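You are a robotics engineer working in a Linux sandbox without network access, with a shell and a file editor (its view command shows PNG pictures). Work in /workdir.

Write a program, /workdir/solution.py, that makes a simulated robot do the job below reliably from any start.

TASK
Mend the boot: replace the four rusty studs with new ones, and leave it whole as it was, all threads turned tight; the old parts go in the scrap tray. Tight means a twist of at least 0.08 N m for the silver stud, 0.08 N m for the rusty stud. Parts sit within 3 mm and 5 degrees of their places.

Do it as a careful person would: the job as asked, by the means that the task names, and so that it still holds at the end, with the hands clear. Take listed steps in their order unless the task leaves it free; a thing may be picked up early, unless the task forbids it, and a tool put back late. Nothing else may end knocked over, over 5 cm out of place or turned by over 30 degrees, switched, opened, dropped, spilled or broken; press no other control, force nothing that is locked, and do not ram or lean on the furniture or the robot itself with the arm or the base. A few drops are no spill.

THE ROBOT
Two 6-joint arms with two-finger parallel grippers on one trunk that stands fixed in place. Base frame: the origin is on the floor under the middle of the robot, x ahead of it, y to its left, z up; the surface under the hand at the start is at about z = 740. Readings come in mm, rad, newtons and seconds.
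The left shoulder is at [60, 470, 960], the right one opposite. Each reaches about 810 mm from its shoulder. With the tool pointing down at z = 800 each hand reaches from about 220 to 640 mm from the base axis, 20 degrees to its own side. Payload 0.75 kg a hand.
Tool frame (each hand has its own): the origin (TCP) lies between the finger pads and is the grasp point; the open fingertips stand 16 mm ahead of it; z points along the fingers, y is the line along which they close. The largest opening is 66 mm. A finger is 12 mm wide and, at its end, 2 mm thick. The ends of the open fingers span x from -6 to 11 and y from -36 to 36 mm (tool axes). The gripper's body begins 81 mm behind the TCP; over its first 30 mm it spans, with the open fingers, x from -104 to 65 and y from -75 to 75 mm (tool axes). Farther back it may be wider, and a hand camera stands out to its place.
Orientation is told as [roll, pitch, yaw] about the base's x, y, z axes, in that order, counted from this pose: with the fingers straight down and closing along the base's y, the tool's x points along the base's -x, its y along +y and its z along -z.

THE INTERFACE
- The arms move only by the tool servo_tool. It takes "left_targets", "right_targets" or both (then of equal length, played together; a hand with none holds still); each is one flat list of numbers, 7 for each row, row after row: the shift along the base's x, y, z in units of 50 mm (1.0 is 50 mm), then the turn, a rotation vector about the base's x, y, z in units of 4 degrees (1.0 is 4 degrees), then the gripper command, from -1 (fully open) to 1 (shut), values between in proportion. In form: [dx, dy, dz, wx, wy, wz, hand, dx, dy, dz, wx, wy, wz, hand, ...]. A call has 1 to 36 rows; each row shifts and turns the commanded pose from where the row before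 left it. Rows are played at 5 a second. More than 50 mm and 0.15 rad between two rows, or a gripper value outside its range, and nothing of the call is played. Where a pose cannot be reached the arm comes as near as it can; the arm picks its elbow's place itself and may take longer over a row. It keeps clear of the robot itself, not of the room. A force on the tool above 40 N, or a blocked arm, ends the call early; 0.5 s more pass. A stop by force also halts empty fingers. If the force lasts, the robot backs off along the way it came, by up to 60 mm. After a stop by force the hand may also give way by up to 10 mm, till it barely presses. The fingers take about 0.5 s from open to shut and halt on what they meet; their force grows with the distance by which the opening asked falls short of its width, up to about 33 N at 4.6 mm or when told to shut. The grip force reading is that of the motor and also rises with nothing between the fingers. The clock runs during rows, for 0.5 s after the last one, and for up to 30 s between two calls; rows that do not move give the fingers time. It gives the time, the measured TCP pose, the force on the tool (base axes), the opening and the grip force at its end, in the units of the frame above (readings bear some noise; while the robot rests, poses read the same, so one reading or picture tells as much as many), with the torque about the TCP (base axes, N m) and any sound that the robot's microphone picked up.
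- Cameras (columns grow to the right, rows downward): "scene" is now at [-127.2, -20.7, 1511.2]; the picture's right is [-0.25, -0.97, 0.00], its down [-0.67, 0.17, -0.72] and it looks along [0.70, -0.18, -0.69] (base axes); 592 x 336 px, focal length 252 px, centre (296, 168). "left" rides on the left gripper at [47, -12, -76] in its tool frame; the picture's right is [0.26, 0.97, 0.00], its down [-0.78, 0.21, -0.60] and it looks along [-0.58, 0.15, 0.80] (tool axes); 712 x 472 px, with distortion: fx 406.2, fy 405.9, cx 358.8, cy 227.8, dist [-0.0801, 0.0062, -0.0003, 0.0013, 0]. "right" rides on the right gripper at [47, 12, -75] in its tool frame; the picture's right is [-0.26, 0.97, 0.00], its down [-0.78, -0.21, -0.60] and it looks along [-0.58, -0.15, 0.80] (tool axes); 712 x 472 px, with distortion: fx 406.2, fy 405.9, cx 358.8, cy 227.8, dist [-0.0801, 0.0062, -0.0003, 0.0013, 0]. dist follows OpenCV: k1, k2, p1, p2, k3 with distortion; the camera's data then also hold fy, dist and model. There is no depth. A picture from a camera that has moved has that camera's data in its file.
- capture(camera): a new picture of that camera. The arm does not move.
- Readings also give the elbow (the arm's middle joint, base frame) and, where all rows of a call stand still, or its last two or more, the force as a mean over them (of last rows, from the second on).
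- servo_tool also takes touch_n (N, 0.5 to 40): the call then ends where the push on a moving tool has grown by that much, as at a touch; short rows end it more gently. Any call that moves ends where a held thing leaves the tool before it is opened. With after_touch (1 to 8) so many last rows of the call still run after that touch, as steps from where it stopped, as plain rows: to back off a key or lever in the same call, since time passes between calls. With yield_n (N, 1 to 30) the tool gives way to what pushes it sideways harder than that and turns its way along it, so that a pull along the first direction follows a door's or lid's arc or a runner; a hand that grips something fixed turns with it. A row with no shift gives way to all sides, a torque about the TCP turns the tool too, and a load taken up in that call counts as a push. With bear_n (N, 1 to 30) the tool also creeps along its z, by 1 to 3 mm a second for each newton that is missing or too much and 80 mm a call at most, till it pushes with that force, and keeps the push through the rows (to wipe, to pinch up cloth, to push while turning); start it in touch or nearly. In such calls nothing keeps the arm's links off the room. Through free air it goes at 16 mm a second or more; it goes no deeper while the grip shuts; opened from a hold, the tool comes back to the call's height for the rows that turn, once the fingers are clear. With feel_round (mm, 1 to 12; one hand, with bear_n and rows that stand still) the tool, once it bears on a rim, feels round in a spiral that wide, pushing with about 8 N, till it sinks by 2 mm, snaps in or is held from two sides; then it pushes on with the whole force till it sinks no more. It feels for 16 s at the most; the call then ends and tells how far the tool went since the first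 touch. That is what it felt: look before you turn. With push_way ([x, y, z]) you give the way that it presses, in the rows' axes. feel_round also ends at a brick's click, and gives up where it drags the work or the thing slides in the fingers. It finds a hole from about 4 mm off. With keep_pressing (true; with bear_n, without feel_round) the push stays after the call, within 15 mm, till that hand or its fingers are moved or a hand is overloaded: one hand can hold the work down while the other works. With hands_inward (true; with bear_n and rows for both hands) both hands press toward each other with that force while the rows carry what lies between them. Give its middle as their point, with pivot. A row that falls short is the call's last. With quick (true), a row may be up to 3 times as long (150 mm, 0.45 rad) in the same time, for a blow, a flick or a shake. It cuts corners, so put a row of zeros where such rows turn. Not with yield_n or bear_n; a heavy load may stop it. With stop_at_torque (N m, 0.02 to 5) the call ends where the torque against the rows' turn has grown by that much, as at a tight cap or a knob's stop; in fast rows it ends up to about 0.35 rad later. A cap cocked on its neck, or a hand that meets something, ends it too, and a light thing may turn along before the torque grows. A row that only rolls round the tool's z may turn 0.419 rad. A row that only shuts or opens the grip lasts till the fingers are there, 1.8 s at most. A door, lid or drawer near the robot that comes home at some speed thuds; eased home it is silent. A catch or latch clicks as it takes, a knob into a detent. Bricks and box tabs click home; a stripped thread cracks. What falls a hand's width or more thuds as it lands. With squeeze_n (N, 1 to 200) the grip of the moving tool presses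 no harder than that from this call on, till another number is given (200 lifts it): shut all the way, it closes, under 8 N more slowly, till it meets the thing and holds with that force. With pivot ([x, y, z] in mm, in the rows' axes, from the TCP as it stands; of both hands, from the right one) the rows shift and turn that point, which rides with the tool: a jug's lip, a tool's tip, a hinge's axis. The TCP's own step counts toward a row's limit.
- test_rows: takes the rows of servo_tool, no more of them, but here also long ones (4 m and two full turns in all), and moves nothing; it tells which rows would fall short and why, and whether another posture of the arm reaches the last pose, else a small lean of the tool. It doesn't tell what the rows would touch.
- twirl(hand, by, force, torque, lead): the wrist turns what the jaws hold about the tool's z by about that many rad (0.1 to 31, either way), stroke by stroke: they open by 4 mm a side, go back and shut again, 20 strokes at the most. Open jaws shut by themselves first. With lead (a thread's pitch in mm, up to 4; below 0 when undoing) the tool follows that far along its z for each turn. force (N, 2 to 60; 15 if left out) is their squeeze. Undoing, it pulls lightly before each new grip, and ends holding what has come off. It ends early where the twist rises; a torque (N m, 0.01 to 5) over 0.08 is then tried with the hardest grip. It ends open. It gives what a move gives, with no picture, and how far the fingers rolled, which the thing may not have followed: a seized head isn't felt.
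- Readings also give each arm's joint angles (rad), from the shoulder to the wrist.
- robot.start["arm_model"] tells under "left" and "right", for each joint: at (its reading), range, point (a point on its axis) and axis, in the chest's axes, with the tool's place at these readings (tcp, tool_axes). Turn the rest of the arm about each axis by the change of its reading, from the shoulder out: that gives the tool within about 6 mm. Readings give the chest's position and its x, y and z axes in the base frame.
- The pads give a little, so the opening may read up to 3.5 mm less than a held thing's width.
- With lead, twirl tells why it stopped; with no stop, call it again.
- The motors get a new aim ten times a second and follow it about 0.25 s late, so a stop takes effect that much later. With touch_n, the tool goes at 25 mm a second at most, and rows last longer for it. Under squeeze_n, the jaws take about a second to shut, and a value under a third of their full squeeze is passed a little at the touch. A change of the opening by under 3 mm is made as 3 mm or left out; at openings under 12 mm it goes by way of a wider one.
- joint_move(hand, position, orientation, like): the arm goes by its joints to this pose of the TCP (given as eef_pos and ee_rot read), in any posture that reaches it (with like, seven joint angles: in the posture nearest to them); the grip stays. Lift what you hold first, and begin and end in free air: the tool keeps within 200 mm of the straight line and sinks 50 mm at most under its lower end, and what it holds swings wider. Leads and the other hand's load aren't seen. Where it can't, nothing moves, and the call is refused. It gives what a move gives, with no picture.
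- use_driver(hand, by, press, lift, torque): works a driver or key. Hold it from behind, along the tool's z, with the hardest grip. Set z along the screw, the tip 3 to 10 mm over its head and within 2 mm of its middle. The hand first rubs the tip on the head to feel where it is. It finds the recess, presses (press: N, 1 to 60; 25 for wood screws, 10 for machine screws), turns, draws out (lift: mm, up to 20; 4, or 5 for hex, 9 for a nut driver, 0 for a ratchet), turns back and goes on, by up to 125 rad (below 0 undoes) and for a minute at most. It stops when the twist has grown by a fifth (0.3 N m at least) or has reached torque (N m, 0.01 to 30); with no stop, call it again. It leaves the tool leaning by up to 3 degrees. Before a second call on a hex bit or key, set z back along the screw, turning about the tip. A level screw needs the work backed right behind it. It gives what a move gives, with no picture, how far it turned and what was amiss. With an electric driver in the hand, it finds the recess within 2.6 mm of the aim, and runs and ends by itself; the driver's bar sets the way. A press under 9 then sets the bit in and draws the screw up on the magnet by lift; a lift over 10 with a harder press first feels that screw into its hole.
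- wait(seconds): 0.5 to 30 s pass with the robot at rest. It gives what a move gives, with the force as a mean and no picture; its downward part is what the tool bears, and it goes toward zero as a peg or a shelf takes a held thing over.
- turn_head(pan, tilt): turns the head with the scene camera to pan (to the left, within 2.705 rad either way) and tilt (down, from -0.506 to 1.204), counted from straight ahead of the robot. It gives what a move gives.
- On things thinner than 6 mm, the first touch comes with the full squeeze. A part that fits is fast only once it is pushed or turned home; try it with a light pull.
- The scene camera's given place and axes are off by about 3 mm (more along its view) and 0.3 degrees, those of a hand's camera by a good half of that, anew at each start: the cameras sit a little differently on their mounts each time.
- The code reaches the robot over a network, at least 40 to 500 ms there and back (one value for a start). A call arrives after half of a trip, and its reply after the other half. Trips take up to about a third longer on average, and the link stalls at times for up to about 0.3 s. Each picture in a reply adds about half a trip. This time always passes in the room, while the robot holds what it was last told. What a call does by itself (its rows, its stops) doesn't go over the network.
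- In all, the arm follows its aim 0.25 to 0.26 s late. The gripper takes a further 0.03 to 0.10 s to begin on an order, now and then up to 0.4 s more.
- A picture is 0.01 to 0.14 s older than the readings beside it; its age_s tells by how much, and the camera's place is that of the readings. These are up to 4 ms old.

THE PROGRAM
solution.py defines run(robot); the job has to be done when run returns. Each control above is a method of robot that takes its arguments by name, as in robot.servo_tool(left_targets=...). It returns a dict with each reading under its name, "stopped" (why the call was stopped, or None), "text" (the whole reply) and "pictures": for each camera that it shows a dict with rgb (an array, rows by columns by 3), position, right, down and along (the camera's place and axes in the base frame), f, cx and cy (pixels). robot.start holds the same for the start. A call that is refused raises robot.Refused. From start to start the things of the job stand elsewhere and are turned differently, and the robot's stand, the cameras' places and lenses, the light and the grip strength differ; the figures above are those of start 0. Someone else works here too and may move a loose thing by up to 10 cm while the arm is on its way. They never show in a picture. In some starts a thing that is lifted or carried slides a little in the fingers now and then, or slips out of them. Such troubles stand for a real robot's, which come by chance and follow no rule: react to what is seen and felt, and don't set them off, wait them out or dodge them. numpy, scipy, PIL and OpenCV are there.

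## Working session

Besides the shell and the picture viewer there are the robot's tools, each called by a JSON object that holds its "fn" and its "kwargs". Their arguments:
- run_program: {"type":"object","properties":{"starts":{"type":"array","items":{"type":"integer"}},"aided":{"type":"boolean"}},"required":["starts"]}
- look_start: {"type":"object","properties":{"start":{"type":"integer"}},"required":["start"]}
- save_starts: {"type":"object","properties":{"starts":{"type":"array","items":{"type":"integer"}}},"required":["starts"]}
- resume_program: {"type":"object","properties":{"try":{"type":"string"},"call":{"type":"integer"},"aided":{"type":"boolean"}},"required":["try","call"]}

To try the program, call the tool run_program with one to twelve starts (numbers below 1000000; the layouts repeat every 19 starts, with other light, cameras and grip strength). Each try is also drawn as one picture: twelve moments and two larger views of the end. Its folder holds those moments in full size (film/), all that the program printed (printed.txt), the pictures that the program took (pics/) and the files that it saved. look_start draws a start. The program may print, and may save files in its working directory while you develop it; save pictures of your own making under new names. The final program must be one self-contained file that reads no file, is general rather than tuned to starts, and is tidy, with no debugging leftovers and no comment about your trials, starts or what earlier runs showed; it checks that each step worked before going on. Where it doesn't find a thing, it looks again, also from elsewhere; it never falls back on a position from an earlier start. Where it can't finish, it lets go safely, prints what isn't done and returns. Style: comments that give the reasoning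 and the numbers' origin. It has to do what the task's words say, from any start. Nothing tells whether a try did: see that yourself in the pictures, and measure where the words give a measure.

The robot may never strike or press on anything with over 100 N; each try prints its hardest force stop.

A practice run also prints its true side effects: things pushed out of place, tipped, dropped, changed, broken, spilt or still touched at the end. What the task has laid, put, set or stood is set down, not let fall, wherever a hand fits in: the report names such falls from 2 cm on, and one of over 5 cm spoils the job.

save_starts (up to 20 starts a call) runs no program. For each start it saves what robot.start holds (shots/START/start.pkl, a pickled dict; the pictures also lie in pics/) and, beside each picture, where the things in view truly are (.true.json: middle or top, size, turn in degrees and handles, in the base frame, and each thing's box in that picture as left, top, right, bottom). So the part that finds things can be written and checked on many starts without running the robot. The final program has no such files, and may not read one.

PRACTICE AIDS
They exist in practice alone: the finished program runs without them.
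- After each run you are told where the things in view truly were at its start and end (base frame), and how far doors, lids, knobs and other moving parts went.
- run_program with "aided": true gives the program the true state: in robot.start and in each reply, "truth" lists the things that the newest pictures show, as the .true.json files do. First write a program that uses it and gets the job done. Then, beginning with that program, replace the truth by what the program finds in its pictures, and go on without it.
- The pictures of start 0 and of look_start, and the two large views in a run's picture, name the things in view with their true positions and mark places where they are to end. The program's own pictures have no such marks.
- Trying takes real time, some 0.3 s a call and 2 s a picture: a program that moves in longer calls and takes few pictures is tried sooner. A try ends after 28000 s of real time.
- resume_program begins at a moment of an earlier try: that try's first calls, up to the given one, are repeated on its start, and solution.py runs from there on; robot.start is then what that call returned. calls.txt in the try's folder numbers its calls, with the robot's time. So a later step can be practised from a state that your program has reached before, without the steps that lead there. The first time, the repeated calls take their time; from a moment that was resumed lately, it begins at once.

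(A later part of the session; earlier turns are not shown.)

```bash
cd /workdir && cat p/55_thread.py p/60_find.py
```

```text
# ---------------------------------------------------------------------------- turning a stud
TURN = 2 * np.pi
PITCH, THREAD_TURNS = 0.82, 6.0        # measured: a stud rises by 4.9 mm before it comes off
CLEAR_GAP = 30.0                       # 4.5 mm a side round the boss
TIGHT = 0.14                           # N m: the task's 0.08 and twice the reading's noise


def grip_point(tilt, depth):
    """Where the barrel's middle lies in a tool that leans by tilt against the stud's axis.

    The fingers' lowest corner reaches `depth` below that middle, and the more they lean, the
    nearer it is to the axis, so that most of the barrel's flat stays covered."""
    c, s = np.cos(tilt), np.sin(tilt)
    beside = 4.85 * max(1 - tilt / 0.75, 0)
    return np.array([8.2 - c * beside - s * depth, 0, FINGERTIP + s * beside - c * depth])


class Seat:
    """One threaded seat. Its stud is turned stroke by stroke, with a look before each new grip.

    twirl only rolls round the tool's z, but far seats are out of an upright hand's reach. So
    the hand leans as much as it must, and swings round the stud's axis as far as it then can."""

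    def __init__(self, arm, home):
        self.arm, self.centre, self.kind, self.tight = arm, home.copy(), "rusty", False
        self.undone = 0.0                      # turns away from home, as counted

    @property
    def home(self):
        return np.r_[self.centre[:2], SEAT]

    @property
    def height(self):
        return self.centre[2] - SEAT

    def plan(self):
        """Choose the lean that gives the longest stroke; gives a held stud's axis in the tool."""
        self.outward = bearing(self.centre - self.arm.shoulder)
        swings, spans = np.arange(-2.8, 2.81, 0.05), {}
        for bend in (0.6, 0.5, 0.4, 0.3):
            for self.tilt in [0.0155, *np.arange(0.13, 0.74, 0.06)]:  # 0.0155 has the wrist on the stud's axis
                fine = [swing for swing in swings if self.arm.room(self.pose(swing), bend) > 0]
                if len(fine) > 16:
                    spans[self.tilt] = (fine[0], fine[-1])
            if spans:
                break
        else:
            raise Trouble("a stud of the boot is out of reach")
        self.tilt = max(spans, key=lambda tilt: np.ptp(spans[tilt]) - 0.9 * tilt)
        self.span = spans[self.tilt]
        return self.pose(0)[2, :3]

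    def pose(self, swing):
        depth = np.clip(2.0 + 0.6 * self.height, 2.0, 3.5)
        return frame(attitude(self.outward + swing, self.tilt), self.centre, grip_point(self.tilt, depth))

    def sight(self, trust=0.35, reach=5.0):
        """Update the stud's place from a picture. Its size there tells the height only roughly."""
        view = self.arm.look()
        seen, score = spot(view, (SEATED if self.height < 0.5 else LOOSE)[self.kind], self.centre, reach)
        note("  sight", seen - self.centre, score, "h", self.height, "n", self.undone, nearest_truth(self.centre))
        if score < 0.4:
            if self.kind != "empty" and spot(view, SEATED["empty"], self.home, reach)[1] > 0.7:
                kind, self.kind, self.centre = self.kind, "empty", self.home
                raise Dropped(kind, self.home)
            raise Mishap("a seat of the boot is not where it was")
        self.centre = view.on_level(view.pixels(seen), self.centre[2] + trust * (seen[2] - self.centre[2]))[0]
        return view

    def approach(self, swing, boxes):
        arm = self.arm
        note("approach", self.kind, self.centre, norm((self.centre - arm.shoulder)[:2]), np.degrees(self.tilt), np.degrees(self.span))
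        arm.opening, self.swing = CLEAR_GAP, swing
        travel(arm, shifted(self.pose(swing), 30 * UP), boxes)
        self.sight(0.0, 12.0)
        arm.move(shifted(self.pose(swing), 14 * UP), 8, rest=0, learn=0)
        arm.move(shifted(self.pose(swing), UP), 6)

    def take(self, swing):
        """Let go, swing back and grip the barrel anew."""
        arm = self.arm
        if arm.opening == 0:
            arm.opening = CLEAR_GAP
            swings = self.swing + self.arc(swing - self.swing)
            arm.follow([arm.joints] + [arm.joints_for(self.pose(a)) for a in swings], quick=True)
        self.swing = swing
        for attempt in range(4):
            self.sight()
            miss = arm.settle(self.pose(swing), 1.5, 3)
            gap = arm.grip(0)
            note("  take", miss, gap, carry(inverse(arm.pose), self.centre) - carry(inverse(self.pose(swing)), self.centre))
            # The opening reads 16 to 17 on the barrel, 19 on the boss under it, and less on its upper edge.
            if 15.5 - attempt < gap < 18.3:
                return
            arm.grip(CLEAR_GAP)
            self.centre[2] += 1.2 * np.sign(gap - 17)
        raise Mishap("the fingers do not get hold of a stud's barrel")

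    def arc(self, angle, pace=0.4):
        return angle * eased(abs(angle) / min(pace, 0.4 if self.tilt < 0.05 else 0.3, 0.1 / np.sin(self.tilt)))

    def turn(self, angle, pace=0.4, **options):
        """Turn the gripped stud, above 0 undoing it; says whether stop_at_torque ended the turn."""
        arm, start = self.arm, self.arm.pose
        axis = unit(carry(start, -HAND * UP) - self.centre)           # through the wrist, so the arm may rest
        axis = axis if angle_between(axis, UP) < 0.025 else UP
        held, lead = carry(inverse(start), self.centre), PITCH / TURN * UP
        path = [frame(turn(axis * a) @ start[:3, :3], self.centre + lead * a, held) for a in self.arc(angle, pace)]
        stopped = arm.follow([arm.joints_for(pose) for pose in path], rest=0, learn=0, quick=not options, **options)
        if stopped:
            angle = turn_vector(arm.pose @ inverse(start))[2]
        self.swing, self.undone = self.swing + angle, self.undone + angle / TURN
        self.centre[2] = max(self.centre[2] + lead[2] * angle, SEAT - 1)
        note("  turn", angle, carry(arm.pose, held) - self.centre, arm.reading("wrist_force"), arm.reading("wrist_torque")[2], arm.gap)
        return stopped

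    def comes_off(self):
        """Pull with 4 N, well short of the 12 N or more that lift the boot's stand."""
        before = self.arm.command
        if not self.arm.feel(3.5, 4.0):
            return True
        self.arm.send([before])
        return False

    def unscrew(self, boxes):
        """Ends with the rusty stud in the hand, above the boot."""
        arm = self.arm
        self.plan()
        low, high = self.span
        self.approach(low, boxes)
        for _ in range(int(9 * TURN / (high - low))):
            self.take(low)
            self.turn(high - low)
            stud = Stud(self.kind, self.centre, UP).carried(inverse(arm.pose))
            if (self.undone > THREAD_TURNS - 0.15 or self.height > 5.5) and self.comes_off():
                arm.held, self.kind, self.centre = stud, "empty", self.home
                arm.move(shifted(arm.pose, 25 * UP), 6)
                return
        raise Mishap("a rusty stud does not come off")

    def start(self, boxes):
        """Set the held stud's stem into the socket and turn it until the thread has caught.

        The stem goes in from about 1 mm off. Where it doesn't, the touch has at least told the
        boss's height, which fixes the socket's place on its line of sight; then it is tried all round."""
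        arm = self.arm
        self.swing = min(self.span[1] - 0.1, 0.9)
        first = self.swing

        def over(point):
            axes = self.pose(first)[:3, :3]
            return frame(turn_between(axes @ arm.held.axis, UP) @ axes, point, arm.held.centre)
        touch, rings = SEAT + 5.4, [(0, 2), (1.6, 6), (3.0, 10)]      # the stud's middle with its stem on the boss
        tries = [radius * direction(np.pi / 2, self.outward + TURN * k / count) for radius, count in rings for k in range(count)]
        travel(arm, over(self.home + 32 * UP), boxes)
        for count, aside in enumerate(tries):
            if count % 4 == 0:
                if count:
                    arm.move(over(self.home + 32 * UP), 8, rest=2)
                view = self.sight(0.0, 12.0)
                pixel = view.pixels(self.home - 4 * UP)
                if not check_grip(view) or angle_between(arm.held.axis, self.pose(0)[2, :3]) > 2 * ASKEW:
                    raise Mishap("the new stud has shifted in the fingers")
            socket = view.on_level(pixel, touch - 9.4)[0]
            # Sinking by the shoulder alone draws the hand in by a sixth of the way.
            goal = over(socket + aside + 12.5 * UP + 0.5 * direction(np.pi / 2, self.outward))
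            arm.move(shifted(goal, 2.5 * UP), 8)
            arm.move(goal, 2)
            miss = arm.settle(goal, 0.7)
            arm.feel(-9, 4.0)
            self.centre, self.swing, self.undone = carry(arm.pose, arm.held.centre), first, THREAD_TURNS
            note("peck", count, miss, self.centre - socket, self.height, peek(arm))
            touch += (self.centre[2] - touch) / (count + 1)
            try:
                self.turn(-0.8)
                if not self.comes_off():
                    arm.held, self.kind = None, "new"
                    return
            finally:
                if self.kind == "empty":
                    self.centre = np.r_[socket[:2], SEAT]
        raise Mishap("the new stud's thread does not catch")

    def screw_home(self, boxes):
        """Long strokes while the thread runs free; a slipping grip would drag the boot, so the
        last ones are slow and stop at the torque. Two such stops in a row count as tight."""
        arm = self.arm
        if arm.opening:
            self.plan()
            self.approach(self.span[1], boxes)
        (low, high), stops = self.span, 0
        for _ in range(int(8 * TURN / (high - low)) + 8):
            free = (self.undone - 0.2) * TURN
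            if free > 0.3:
                self.take(high)
                self.turn(-min(high - low, free))
                continue
            swing = min(high, 0.5 if stops else 1.2)
            self.take(swing)
            stops = stops + 1 if self.turn(max(low, -swing) - swing, 0.08, stop_at_torque=TIGHT) else 0
            if stops:
                arm.ease_off()
                arm.grip(CLEAR_GAP)
                arm.move(shifted(arm.pose, 30 * UP), 8)
                if stops > 1:
                    self.tight = True
                    return
                self.approach(min(high, 0.5), boxes)
        raise Mishap("a new stud does not get tight")


# ---------------------------------------------------------------------------- finding loose studs
# A stud rests on its stem's end, on stem and barrel, on the barrel, on barrel and tip, or on the tip.
RESTS = np.radians([0, 39, 90, 121, 180])
RESTING_AXES = np.vstack([direction(tilt, np.linspace(0, 2 * np.pi, 1 + int(23 * np.sin(tilt)), endpoint=False))
                          for tilt in RESTS])


class Stud:
    """The middle of a stud's barrel and its axis from stem to tip, on the table or in a tool."""

    def __init__(self, kind, centre, axis, score=0.0):
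        self.kind, self.centre, self.axis, self.score = kind, np.array(centre, float), unit(axis), score

    def carried(self, pose):
        return Stud(self.kind, carry(pose, self.centre), pose[:3, :3] @ self.axis, self.score)

    def surface(self):
        return carry(frame(turn_between(UP, unit(self.axis + [1e-6, 0, 0])), self.centre), LOOSE[self.kind].rims)

    def box(self):
        return box(self.centre, bearing(self.axis), 10, 9, self.centre[2] + 11)


def fit_stud(patches, stud, slack, play, soft=False):
    """Improve a stud's pose by about `slack` mm (along x, y, z) and `play` rad (about y, toward y)."""
    across = unit(np.cross(stud.axis, [1e-6, 1, 0]))
    sideways, spread = np.array([across, np.cross(across, stud.axis)]), np.r_[np.ones(3) * slack, np.ones(2) * play]

    def score(x):
        centres, axes = stud.centre + x[:, :3], unit(stud.axis + x[:, 3:] @ sideways)
        agreement = np.mean([patch.score(LOOSE[stud.kind], centres, axes, soft) for patch in patches], axis=0)
        return agreement - 0.001 * np.square(x / spread).sum(1)
    x, best = climb(score, np.zeros(5), spread)
    return Stud(stud.kind, stud.centre + x[:3], stud.axis + x[3:] @ sideways, best)


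def likely_points(view, kind, points):
    """Which of the points may be a stud's middle: rusty, or grey with edges running all ways."""
    def around(image):
        return sample(cv2.blur(np.float32(image), (size, size)), view.pixels(points))
    size = int(14 * view.lens[0, 0] / norm(points.mean((0, 1)) - view.camera[:3, 3]))
    if kind == "rusty":
        return around(view.rust) > 0.5
    light = np.log(view.smooth + 25)
    tint = light - np.median(light[view.free > 0], axis=0)
    cornered = np.sqrt(np.maximum(cv2.cornerMinEigenVal(light.mean(2), size // 2), 0))
    return (around(np.ptp(tint, axis=2) < 0.25) > 0.45) & (around(cornered) > 0.02) & (around(view.free) > 0.9)


def in_sight(view, point, boxes):
    return clearance(point + np.arange(12, 200, 3)[:, None] * unit(view.camera[:3, 3] - point), boxes) > 6


def distinct(studs):
    studs = sorted(studs, key=lambda stud: -stud.score)
    return [stud for rank, stud in enumerate(studs) if all(norm(stud.centre - better.centre) > 15 for better in studs[:rank])]


def best_rests(patches, kind, centres):
    """For every resting axis the best of these middles, best first."""
    axes = RESTING_AXES.repeat(len(centres), 0)
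    scores = np.mean([patch.score(LOOSE[kind], np.tile(centres, (len(RESTING_AXES), 1)), axes, True) for patch in patches], axis=0)
    studs = [Stud(kind, centres[row.argmax()], axis, row.max()) for axis, row in zip(RESTING_AXES, scores.reshape(-1, len(centres)))]
    return sorted(studs, key=lambda stud: -stud.score)


def patches_of(views, point, boxes):
    return [Patch(view, point) for view in views if view.shows(point) > 0.7 and in_sight(view, point, boxes)]


def rough_match(view, views, kind, centres, boxes):
    """Match resting poses in one view, then let the other views tell the height."""
    guesses = best_rests([Patch(view, centres.mean(0))], kind, centres)[:16]
    if guesses[0].score < 0.14:
        return []
    pixels = view.pixels(np.array([guess.centre for guess in guesses]))
    centres = np.array([view.on_level(pixels, height) for height in centres[0, 2] + np.arange(-10, 18, 1.5)])
    afloat = abs(distances(centres, boxes) - 8.5)
    patches = patches_of(views, centres[afloat[:, 0].argmin(), 0], boxes)
    if len(patches) < 2:
        return []
    centres, axes = centres.reshape(-1, 3), np.tile([guess.axis for guess in guesses], (len(centres), 1))
    scores = np.mean([patch.score(LOOSE[kind], centres, axes, True) for patch in patches], axis=0) * (afloat.ravel() < 6)
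    return [Stud(kind, centres[scores.argmax()], axes[scores.argmax()], scores.max())]


def fine_match(views, rough, boxes):
    """Try all resting poses again in all views. The stud has to rest on something and to be of its colour."""
    patches = patches_of(views, rough.centre, boxes)
    if len(patches) < 2:
        return []
    rivals = []
    for guess in best_rests(patches, rough.kind, rough.centre + lattice(*[(-3.6, 3.6)] * 3, 1.3)):
        if len(rivals) < 4 and all(guess.axis @ rival.axis < 0.85 for rival in rivals):
            rivals.append(guess)
    fits = [fit_stud(patches, fit_stud(patches, rival, 0.7, 0.08, True), 0.3, 0.05) for rival in rivals]
    for stud in fits:
        gaps = distances(stud.surface(), boxes)
        stud.score -= 0.06 * max(min(abs(gaps.min()), abs(gaps[12:].min())) - 2, 0)      # the stem's end may be in a hole
        inside = 0.4 * stud.centre + 0.6 * stud.surface()
        rust = np.mean([sample(patch.view.rust, patch.view.pixels(inside)[None]) for patch in patches])
        stud.score -= max(abs(rust - (stud.kind == "rusty")) - 0.35, 0)
    return fits


def find_studs(views, kind, place, radius, boxes):
    """The studs of one kind within the radius that at least two of the views agree on, best first."""
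    cells, steps = lattice((-radius, radius), (-radius, radius), (0, 0), 16)[::2], lattice((-7.5, 7.5), (-7.5, 7.5), (0, 0), 1.6)[::2]
    points = place + 14 * UP + cells[norm(cells, axis=1) < radius + 8, None] + steps
    rough = [stud for view in views[:-1] for cell, likely in zip(points, likely_points(view, kind, points)) if likely.any()
             for stud in rough_match(view, views, kind, cell[likely], boxes)]
    fine = [stud for guess in distinct(rough)[:10] if guess.score > 0.1 for stud in fine_match(views, guess, boxes)]
    return [stud for stud in distinct(fine) if stud.score > 0.42]
```

```bash
cd /workdir && cat p/70_hand.py p/80_job.py src/e9.py src/dev.py src/guard.py mk.sh
```

```text
# ---------------------------------------------------------------------------- picking up and setting down
GRIP = np.array([3.35, 0.0, 12.5])     # where a stud is pinched: mid-pad, 3.5 mm short of the fingers' end
ASKEW = 0.1                            # how far a stud may lie off the wanted angle in the fingers


def hand_attitudes(azimuth, pitch_step):
    """Tool axes all round, with their cost: pitched as far as the table allows, and leaning sideways."""
    return [(about_z(azimuth + yaw) @ turn([lean, 0, 0]) @ attitude(0, pitch), abs(lean) + 0.15 * pitch ** 2)
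            for yaw in np.arange(48) * TURN / 48 for lean in (0, -0.2, 0.2, -0.4, 0.4)
            for pitch in np.arange(-0.66, 0.92, pitch_step)]


def cheapest(arm, options, boxes):
    """Of (cost, pose, opening) the best that the arm reaches, counting tight room as a cost too."""
    best = (np.inf, None, None)
    for cost, pose, opening in sorted(options, key=lambda option: option[0]):
        if cost >= best[0]:
            break
        if arm.room(pose, bend=0.35) > 0 and arm.room(shifted(pose, 25 * UP), bend=0.3) > -0.1:
            joints, fingers = arm.joints_for(pose), carry(pose, finger_points(opening))
            near = min(clearance(fingers, boxes), clearance(fingers + 12 * way_out(pose), boxes))
            cost += (np.interp(near, [-2, 0, 1.5, 3, 6], [9, 3, 0.8, 0.15, 0])
                     + np.interp(clearance(carry(pose, BODY), boxes), [3, 10, 20], [9, 0.6, 0])
                     + 4 * max(0.6 + KINK - joints[2], 0) + max(abs(joints[5]) - 2.6, 0))
            best = min(best, (cost, pose, opening), key=lambda option: option[0])
    return best if best[0] < 9 else None


def way_out(pose):
    """The steepest way up that keeps a stud midway between the fingers."""
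    return unit(UP - pose[2, 1] * pose[:3, 1])


def plan_pick(arm, stud, boxes, cost_of):
    """cost_of rates the stud's axis in the tool. Flat pads hold a stud any way round, so a grip
    that is not across the barrel will do to fetch one from a corner or from the edge of the reach."""
    surface, options = stud.surface() - stud.centre, []
    for axes, cost in hand_attitudes(bearing(stud.axis), 0.06):
        own = surface @ axes
        weights = np.exp(np.outer([1, -1], own[:, 1]) / 0.7)          # the pads give by about that much
        touches = weights @ own / weights.sum(1, keepdims=True)
        middle = np.r_[touches[:, :2].mean(0), max(touches[:, 2].mean(), touches[:, 2].max() - 1)]
        cost += cost_of(stud.axis @ axes) + 0.1 * norm(np.ptp(touches, axis=0)[::2])
        for shallower in (0, 1.5):
            pose = frame(axes, stud.centre, GRIP + shallower * UP - middle)
            options.append((cost + 0.5 * shallower, pose, np.ptp(own[:, 1]) + 9))
    return cheapest(arm, options, boxes)


def pick(arm, stud, plan, boxes):
    cost, goal, arm.opening = plan
    note("pick", arm.side, stud.kind, stud.centre, np.degrees(angle_between(stud.axis, UP)), stud.score, "cost", cost, "axis", stud.axis @ goal[:3, :3], "up", goal[2, :3], nearest_truth(stud.centre))
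    travel(arm, shifted(goal, 22 * way_out(goal)), boxes + [stud.box()])
    for _ in range(3):                         # a last look takes out what the readings are off by here
        view = arm.look()
        seen, score = spot(view, LOOSE[stud.kind], stud.centre, 12.0, stud.axis)
        step = view.on_level(view.pixels(seen), stud.centre[2])[0] - stud.centre
        note("  aim", step, score, in_sight(view, stud.centre, boxes))
        if score < 0.35:
            if in_sight(view, stud.centre, boxes):
                raise Mishap("a stud is no longer where it was seen")
            break
        ray = unit(stud.centre - view.camera[:3, 3])
        step -= (ray[2] > -0.7) * ray * (ray @ step)                  # a flat look tells nothing along its line
        stud.centre, goal = stud.centre + step, shifted(goal, step)
        if norm(step) < 3:
            break
        arm.move(shifted(goal, 22 * way_out(goal)), 6, rest=2)
    arm.move(shifted(goal, 8 * way_out(goal)), 6)
    arm.move(goal, 3)
    miss = arm.settle(goal, 1.2, 3)
    held = stud.carried(inverse(arm.pose))
    gap = arm.grip(0)
    note("  grip", miss, gap, held.centre, arm.push)
    if gap < 12:
        raise Mishap("the fingers missed a stud")
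    arm.held = held
    arm.move(shifted(arm.pose, 25 * way_out(goal)), 6, rest=2)
    check_grip(arm.look())


def check_grip(view):
    """Measure the held stud's pose in the tool; says whether it is seen to be held across its barrel."""
    held, loose = view.arm.held, 1.0
    if abs(held.axis[1]) < 0.35 and view.gap < 17.6:                  # the pads have squared it up
        held, loose = Stud(held.kind, held.centre * [1, 0, 1], held.axis * [1, 0, 1]), 0.1
    patches, slack, play = [Patch(view, held.centre, in_hand=True)], np.array([1.5, 0.3, 1.5]), np.array([0.1, 0.1 * loose])
    guesses = [Stud(held.kind, held.centre, about_y(pitch) @ held.axis) for pitch in (0, -0.3, 0.3)]
    fits = [fit_stud(patches, fit_stud(patches, guess, slack, play, True), slack / 3, play / 3) for guess in guesses]
    best = max(fits, key=lambda fit: fit.score)
    note("  in hand", held.centre, held.axis, "->", best.centre, best.axis, best.score, view.gap, "tilt", np.degrees(angle_between(view.tool[:3, :3] @ best.axis, UP)), nearest_truth(carry(view.tool, GRIP)))
    view.arm.held = best if best.score > 0.4 else Stud(held.kind, held.centre, held.axis)
    return best.score > 0.4 and abs(best.axis[1]) < 0.15


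def plan_put(arm, places, boxes, cost_of):
    """cost_of rates the stud's axis as it will lie; places are (cost, point on the support)."""
    surface, options = arm.held.surface() - arm.held.centre, []
    for axes, cost in hand_attitudes(0, 0.03 if len(places) == 1 else 0.12):
        cost, height = cost + cost_of(axes @ arm.held.axis), -(surface @ axes[2]).min()
        options += [(cost + more, frame(axes, place + height * UP, arm.held.centre), arm.gap + 10) for more, place in places]
    return cheapest(arm, options, boxes)


def put(arm, plan):
    """From above the planned pose: sink until the stud touches, then let go and rise."""
    cost, goal, opening = plan
    arm.move(shifted(goal, 6 * way_out(goal)), 6)
    arm.feel(-14, 3.5)
    stud = arm.held.carried(arm.pose)
    note("put", arm.side, "cost", cost, stud.centre, np.degrees(angle_between(stud.axis, UP)), np.degrees(bearing(stud.axis)), (arm.pose - goal)[:3, 3], "up", goal[2, :3])
    arm.ease_off()
    arm.held = None
    arm.grip(opening)
    arm.move(shifted(arm.pose, 30 * way_out(goal)), 6, rest=0, learn=0)
    return stud


# ---------------------------------------------------------------------------- the job
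# A new stud has to come into the right hand tip first. A grip can tip it by up to 80 degrees, so
# it is set down and taken again until it leans at 39 degrees. These are the grips still needed
# (more near the limits), by the angle between its axis and the fingers and by its tilt when let go.
GRIPS_HELD = np.radians([0, 48, 58, 98, 108, 145, 180]), [1, 1.1, 2, 2.1, 3, 3.1, 4]
GRIPS_LAID = (np.radians([0, 20, 37, 41, 50, 66, 84, 92, 104, 116, 126, 150, 174, 180]),
              [1.6, 1, 0, 0, 1, 1.4, 1, 1, 2.4, 2, 2, 3.4, 3, 3])
CLOSE, WIDE = (150, 45), (280, 160)            # distance of the camera, and radius searched


class Job:
    """The boot is in the right arm's reach only, the new studs in the left's; they change hands on the table."""

    def __init__(self, robot):
        self.left, self.right = self.arms = Arm(robot, "left"), Arm(robot, "right")
        self.boot, self.tray, self.block = None, Tray(), Block()
        self.clues = {"new": [], "rusty": []}  # where loose studs were last seen, laid or lost
        self.astray = 0                        # rusty studs that are neither on the boot nor in the tray
        self.misfit = False                    # the stud in the right hand would not go in as it is held

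    def boxes(self):
        if self.boot is None:
            return ANYTHING
        return [TRUNK] + self.boot.boxes() + self.tray.boxes() + self.block.boxes()

    def seats(self, kind):
        return [seat for seat in self.boot.seats if seat.kind == kind and not seat.tight]

    def park(self, arm):
        rest = frame(attitude(0, 0), arm.shoulder + [290, 0, 60])
        if norm((arm.pose - rest)[:3, 3]) > 40:
            travel(arm, rest, self.boxes(), rest=0)

    def use(self, arm):
        self.park(self.left if arm is self.right else self.right)
        return arm

    def find_tray(self, arm):
        self.tray.find(arm, [(x, y) for x in (540, 400, 660) for y in (0, -150, 150)], self.boxes())

    def set_up(self):
        self.boot = Boot(self.use(self.right))
        boxes = self.boxes() + [box((550, 200), 0, 330, 400, Tray.RIM)]
        view = self.block.find(self.use(self.left), [(x, y) for x in (550, 400) for y in (180, 380, 0)], boxes)
        if len(plate_holes(view)) < 2:
            raise Trouble("the holes of the stud block were not found")
        views = calibrate(view, plate_holes, PLATE, boxes)[1]
        self.block.label[:] = 0
        self.block.update(views)
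        if self.tray.update(views) < 0.8:
            self.find_tray(self.left)

    # ---- looking for loose studs
    def survey(self, arm, kind, place, distance, radius, rolls=(1.25, 0, -1.25)):
        rolls = sorted(rolls, key=lambda roll: -roll * arm.joints[5] * arm.sense[5])
        views = [view for roll in rolls if (view := look_at(arm, place + 10 * UP, self.boxes(), distance, -0.2, roll))]
        self.tray.update(views)
        if arm is self.left:
            self.block.update(views)
        found = find_studs(views, kind, place, radius, self.boxes())
        note("survey", arm.side, kind, place.round(), distance, [v.n for v in views], *[(s.centre.round().tolist(), round(np.degrees(angle_between(s.axis, UP))), round(float(s.score), 2)) for s in found])
        return found

    def nearer_arm(self, place):
        return self.left if place[1] > 60 or (place[1] > -40 and place[0] > 440) else self.right

    def locate(self, kind):
        """Look closely at each clue, then round it, then all over the table. Gives an arm and the
        studs that it sees there, the best first."""
        clues = self.clues[kind]
        last = clues[0] if clues else self.block.pose[:3, 3]
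        sweep = sorted(lattice((300, 680), (-480, 480), (TABLE, TABLE), 195)[::2], key=lambda place: norm(place - last))
        sweep.insert(0, np.r_[last[:2], TABLE])
        for attempt in range(40):
            rolls = np.array([1.25, 0, -1.25]) + (0, 0.6, -0.6)[attempt % 3]
            if clues:
                place = clues.pop(0)
                arm = self.use(self.nearer_arm(place) if kind == "new" or not self.by_left else self.left)
                found = [stud for stud in self.survey(arm, kind, place, *CLOSE, rolls) if kind == "new" or not self.tray.holds(stud)]
                if found and found[0].score > 0.53:
                    return arm, found
            elif sweep:
                place = sweep.pop(0)
                found = self.survey(self.use(self.nearer_arm(place)), kind, place, *WIDE, rolls)
                clues += [np.r_[stud.centre[:2], TABLE] for stud in found
                          if stud.score > 0.5 and (kind == "new" or not self.tray.holds(stud))]
        raise Trouble(f"a {kind} stud was not found")

    # ---- the steps
    def fetch(self, kind):
        arm, (stud, *others) = self.locate(kind)
        clues, place = self.clues[kind], np.r_[stud.centre[:2], SOLE if stud.centre[2] > SOLE else TABLE]
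        clues[:] = [clue for clue in clues if all(norm((clue - seen.centre)[:2]) > 15 for seen in [stud] + others)]
        clues += [np.r_[other.centre[:2], TABLE] for other in others if other.score > 0.53] + [place]
        wanted = self.seats("empty")[0].plan() if kind == "new" else None

        def cost_of(axis):
            if kind == "rusty":
                return min(5 * abs(axis[1]), 1)
            if arm is self.right and angle_between(axis, wanted) < 0.7 * ASKEW:
                return 4 * angle_between(axis, wanted) - 1
            return min(np.interp(angle_between(axis, -UP), *GRIPS_HELD) + 40 * axis[1] ** 2, 4.2)
        boxes = self.boxes() + [other.box() for other in others if other.score > 0.53]
        plan = plan_pick(arm, stud, boxes, cost_of)
        if plan is None:
            raise Mishap("a stud lies where the fingers cannot get at it")
        self.misfit = False
        pick(arm, stud, plan, boxes)
        clues.pop()

    def hover(self, arm, plan, boxes):
        """Bring the held stud over its place, and make sure that the tray has not been moved meanwhile."""
        goal = plan[1]
        travel(arm, shifted(goal, 40 * way_out(goal)), boxes)
        if not self.tray.agrees(arm.look()):
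            before = self.tray.place
            self.find_tray(arm)
            if norm((self.tray.place - before) * [1, 1, 60]) > 8:
                raise Mishap("the tray has been moved")
            travel(arm, shifted(goal, 40 * way_out(goal)), boxes)

    def lay_down(self, arm):
        """Set the held stud on the freest spot that both arms reach, its tip up and toward the robot."""
        kind = arm.held.kind
        boxes = self.boxes() + [box(clue, 0, 25, 25, TABLE + 30) for clues in self.clues.values() for clue in clues]

        def room(place):
            reach = max(norm((place - each.shoulder)[:2]) for each in self.arms)
            around = clearance(place[None] + 200 * UP, [each[:5] + [TABLE + 200] for each in boxes])
            return min(around, 85) - max(reach - 540, 0) - 0.02 * abs(place[0] - 325)
        place = max(lattice((280, 380), (-50, 50), (TABLE, TABLE), 11), key=room)

        def cost_of(axis):
            grips = np.interp(angle_between(axis, UP), *GRIPS_LAID)
            return (grips + 0.25 * abs(wrap(bearing(axis) - np.pi))) * (1 if kind == "new" else 0.5)
        plan = plan_put(arm, [(0, place)], boxes, cost_of)
        if plan is None:
            raise Trouble("there is no room to set a stud down")
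        self.hover(arm, plan, boxes)
        put(arm, plan)
        self.clues[kind].insert(0, place)

    def scrap(self, arm):
        """Set the held rusty stud down in the tray, or pass it to the other arm if that is too far."""
        tray = self.tray
        self.find_tray(arm)
        boxes = self.boxes() + [stud.carried(tray.pose).box() for stud in tray.contents]
        places = [(0.02 * abs(own[:2]).max() + sum(0.3 * max(27 - norm((own - stud.centre)[:2]), 0) for stud in tray.contents),
                   carry(tray.pose, own)) for own in lattice((-36, 36), (-36, 36), (tray.FLOOR - tray.RIM,) * 2, 15)[::2]]
        plan = plan_put(arm, places, boxes, lambda axis: 0.5 * abs(angle_between(axis, UP) - RESTS[1:]).min())
        self.by_left = arm is self.right and (plan is None or plan[0] > 5)
        if plan is None or self.by_left:
            return self.lay_down(arm)
        self.hover(arm, plan, boxes)
        put(arm, plan)
        self.count_scrap(arm)

    def count_scrap(self, arm):
        removed = 4 - len(self.seats("rusty"))
        for rolls in ((1.25, 0, -1.25), (2.0, 0.7, -0.7, -2.0)):
            found = self.survey(arm, "rusty", np.r_[self.tray.place[:2], TABLE], 190, 85, rolls)
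            self.tray.contents = [stud.carried(inverse(self.tray.pose)) for stud in found if self.tray.holds(stud)][:removed]
            self.astray = removed - len(self.tray.contents)
            if not self.astray:
                return

    def step(self):
        """Do what the state of things calls for next; says whether there was anything to do."""
        arm = self.left if self.left.held else self.right
        if arm.held and arm.held.kind == "rusty":
            self.scrap(arm)
        elif arm.held:
            seat = self.seats("empty")[0]
            if arm is self.left or self.misfit or not arm.held.score or angle_between(arm.held.axis, seat.plan()) > 1.5 * ASKEW:
                self.lay_down(arm)
                if self.misfit:
                    self.boot.locate()
            else:
                self.misfit = True
                seat.start(self.boxes())
                seat.screw_home(self.boxes())
        elif self.seats("new"):
            self.boot.locate()
            self.seats("new")[0].screw_home(self.boxes())
        elif self.astray:
            self.fetch("rusty")
        elif self.seats("empty"):
            self.fetch("new")
        elif self.seats("rusty"):
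            self.use(self.right)
            self.boot.locate()
            max(self.seats("rusty"), key=lambda seat: norm(seat.home - arm.shoulder)).unscrew(self.boxes())
            self.astray += 1
        else:
            return False
        return True

    def recover(self, mishap):
        """Free the hands, and note where to look for what has fallen."""
        for arm in self.arms:
            if not arm.held and arm.opening < CLEAR_GAP - 5:
                arm.ease_off()
                arm.grip(CLEAR_GAP)
            if clearance(carry(arm.pose, finger_points(arm.gap)), self.boxes()) < 25:
                arm.move(shifted(arm.pose, 35 * UP), 8)
        if isinstance(mishap, Dropped):
            under = [np.r_[mishap.place[:2], level] for level in (SOLE, TABLE)]
            self.clues[mishap.kind][:0] = [place for place in under if distances(place, self.boxes()) < 20]
            if mishap.kind == "rusty":
                self.count_scrap(self.use(self.nearer_arm(self.tray.place)))

    def work(self):
        self.by_left = False
        self.set_up()
        for _ in range(120):
            try:
                if not self.step():
                    return
            except Mishap as mishap:
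                print(f"Looking again: {mishap}.")
                note("MISHAP", mishap)
                self.recover(mishap)
        raise Trouble("too much went wrong")


def run(robot):
    job = Job(robot)
    try:
        job.work()
    except (Trouble, Mishap) as trouble:
        print(f"Not finished: {trouble}.")
    for arm in job.arms:
        job.park(arm)
LIMIT=800
FETCH={5,0}
BOOTS=[573,505,493,484,525,466,494,527,474,560,355,533,486,454,562,588,600,580,593]
_full=run
def run(robot):
    lay=BOOTS.index([t for t in robot.start['truth'] if t['name'].endswith('boot')][0]['centre'][0])
    if lay not in FETCH: return _full(robot)
    def unscrew(s,boxes): s.kind='empty';J.astray-=1
    def start(s,boxes):
        A=s.arm;R=s.pose(.5)[:3,:3];travel(A,frame(turn_between(R@A.held.axis,UP)@R,s.home+45*UP,A.held.centre),boxes);note('FINAL');check_grip(A.look())
        k=J.boot.seats.index(s);bx=J.boxes()+[box(p,0,20,20,765) for p in DUMP]
        pl=[(0,p) for p in lattice((240,330),(-480,-330),(740,740),31)[::2] if distances(p+200*UP,[b[:5]+[940] for b in bx])>40][:6]
        plan=plan_put(A,pl,bx,lambda a:0);travel(A,shifted(plan[1],40*UP),bx);DUMP.append(put(A,plan).centre);s.tight=True;s.kind='rusty'
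    DUMP=[];Seat.unscrew=unscrew;Seat.start=start;Seat.screw_home=lambda s,b:0
    J=Job(robot);J.work()

# ======== dev only
import pickle, time
np.set_printoptions(precision=2, suppress=True, linewidth=200)
LOG = []; STATE = {'n': 0, 't': 0}
def note(*a): print(f"[{STATE['n']} {STATE['t']:.0f}s]", *[round(float(x), 2) if isinstance(x, (float, np.floating)) else (x.round(2).tolist() if isinstance(x, np.ndarray) else x) for x in a])
def save(): pickle.dump(LOG, open('log.pkl', 'wb'))
class Spy:
    def __init__(s, r): s.r = r; s.start = r.start; s.Refused = r.Refused
    def __getattr__(s, k):
        def f(**kw):
            STATE['n'] += 1; r = getattr(s.r, k)(**kw); STATE['t'] = r.get('time_s', STATE['t'])
            if r.get('truth') and k == 'capture': STATE['truth'] = r['truth']
            LOG.append(dict(n=STATE['n'], call=k, kw={a: (len(b) // 7 if a.endswith('targets') else b) for a, b in kw.items()}, r={a: b for a, b in r.items() if a not in ('pictures', 'arm_model') and (a != 'truth' or k == 'capture')}))
            if r.get('stopped'): note('STOP', k, r['stopped'])
            extra = [l for l in r['text'].split('\n') if 'sound' in l.lower() or 'heard' in l.lower()]
            if extra: note('SOUND', extra)
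            return r
        return f
_look = Arm.look
def _l(s):
    v = _look(s); v.n = STATE['n']; LOG[-1]['cal'] = (s.offsets.copy(), s.rise, s.mount.copy(), s.gap, s.given_mount); v.truth = STATE.get('truth'); return v
Arm.look = _l
def note_lag(A, last, heading, free, path): LOG[-1].update(side=A.side, cmd=A.command.copy(), q=A.joints, want=last, heading=heading, free=free, trim=A.trim.copy(), steps=len(path), run=abs(path[-1] - path[max(len(path) - 4, 0)]))
def show(A, t=''):
    T = A.pose; note(t, carry(T, [3, 0, 16]), 'tilt', np.degrees(T[:2, 2]), 'F', A.reading('wrist_force'), A.reading('wrist_torque'), 'gap', A.gap, float(A.reading('grip_force')))
def tr(kind='stud'):
    return [(t['name'][0], t['centre'], t['yaw'], t['tilt']) for t in STATE.get('truth') or [] if t['name'].endswith(kind)]
_run0 = run
def run(robot): _run0(Spy(robot))
def nearest_truth(p):
    T = tr()
    if not T: return None
    t = min(T, key=lambda t: norm(np.array(t[1]) - p)); return (t[0], [int(v) for v in t[1]], int(t[2]), t[3])
def peek(arm):
    if not STATE.get('truth'): return ''
    arm.look(); return nearest_truth(carry(arm.pose, GRIP))

_run=run
def run(robot):
    import signal,threading,os,sys,traceback,time
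    limit=int(globals().get('LIMIT',600))
    def boom(*a): raise KeyboardInterrupt('watchdog')
    t=threading.Timer(limit+30,lambda:(sys.stdout.flush(),os._exit(3)));t.daemon=True;t.start()
    try: signal.signal(signal.SIGALRM,boom);signal.alarm(limit)
    except Exception as e: print('no alarm',e)
    t0=time.time();out=sys.stdout;sys.stdout=open('out.txt','w',buffering=1)
    try: _run(robot)
    except BaseException: traceback.print_exc(file=sys.stdout);print(traceback.format_exc()[-500:],file=out)
    finally:
        try: signal.alarm(0)
        except Exception: pass
        t.cancel();save();sys.stdout=out;print('real s',round(time.time()-t0),'cpu',round(time.process_time()))
#!/bin/bash
cat p/*.py "$@" src/dev.py src/guard.py > solution.py && python -c "import solution"
```

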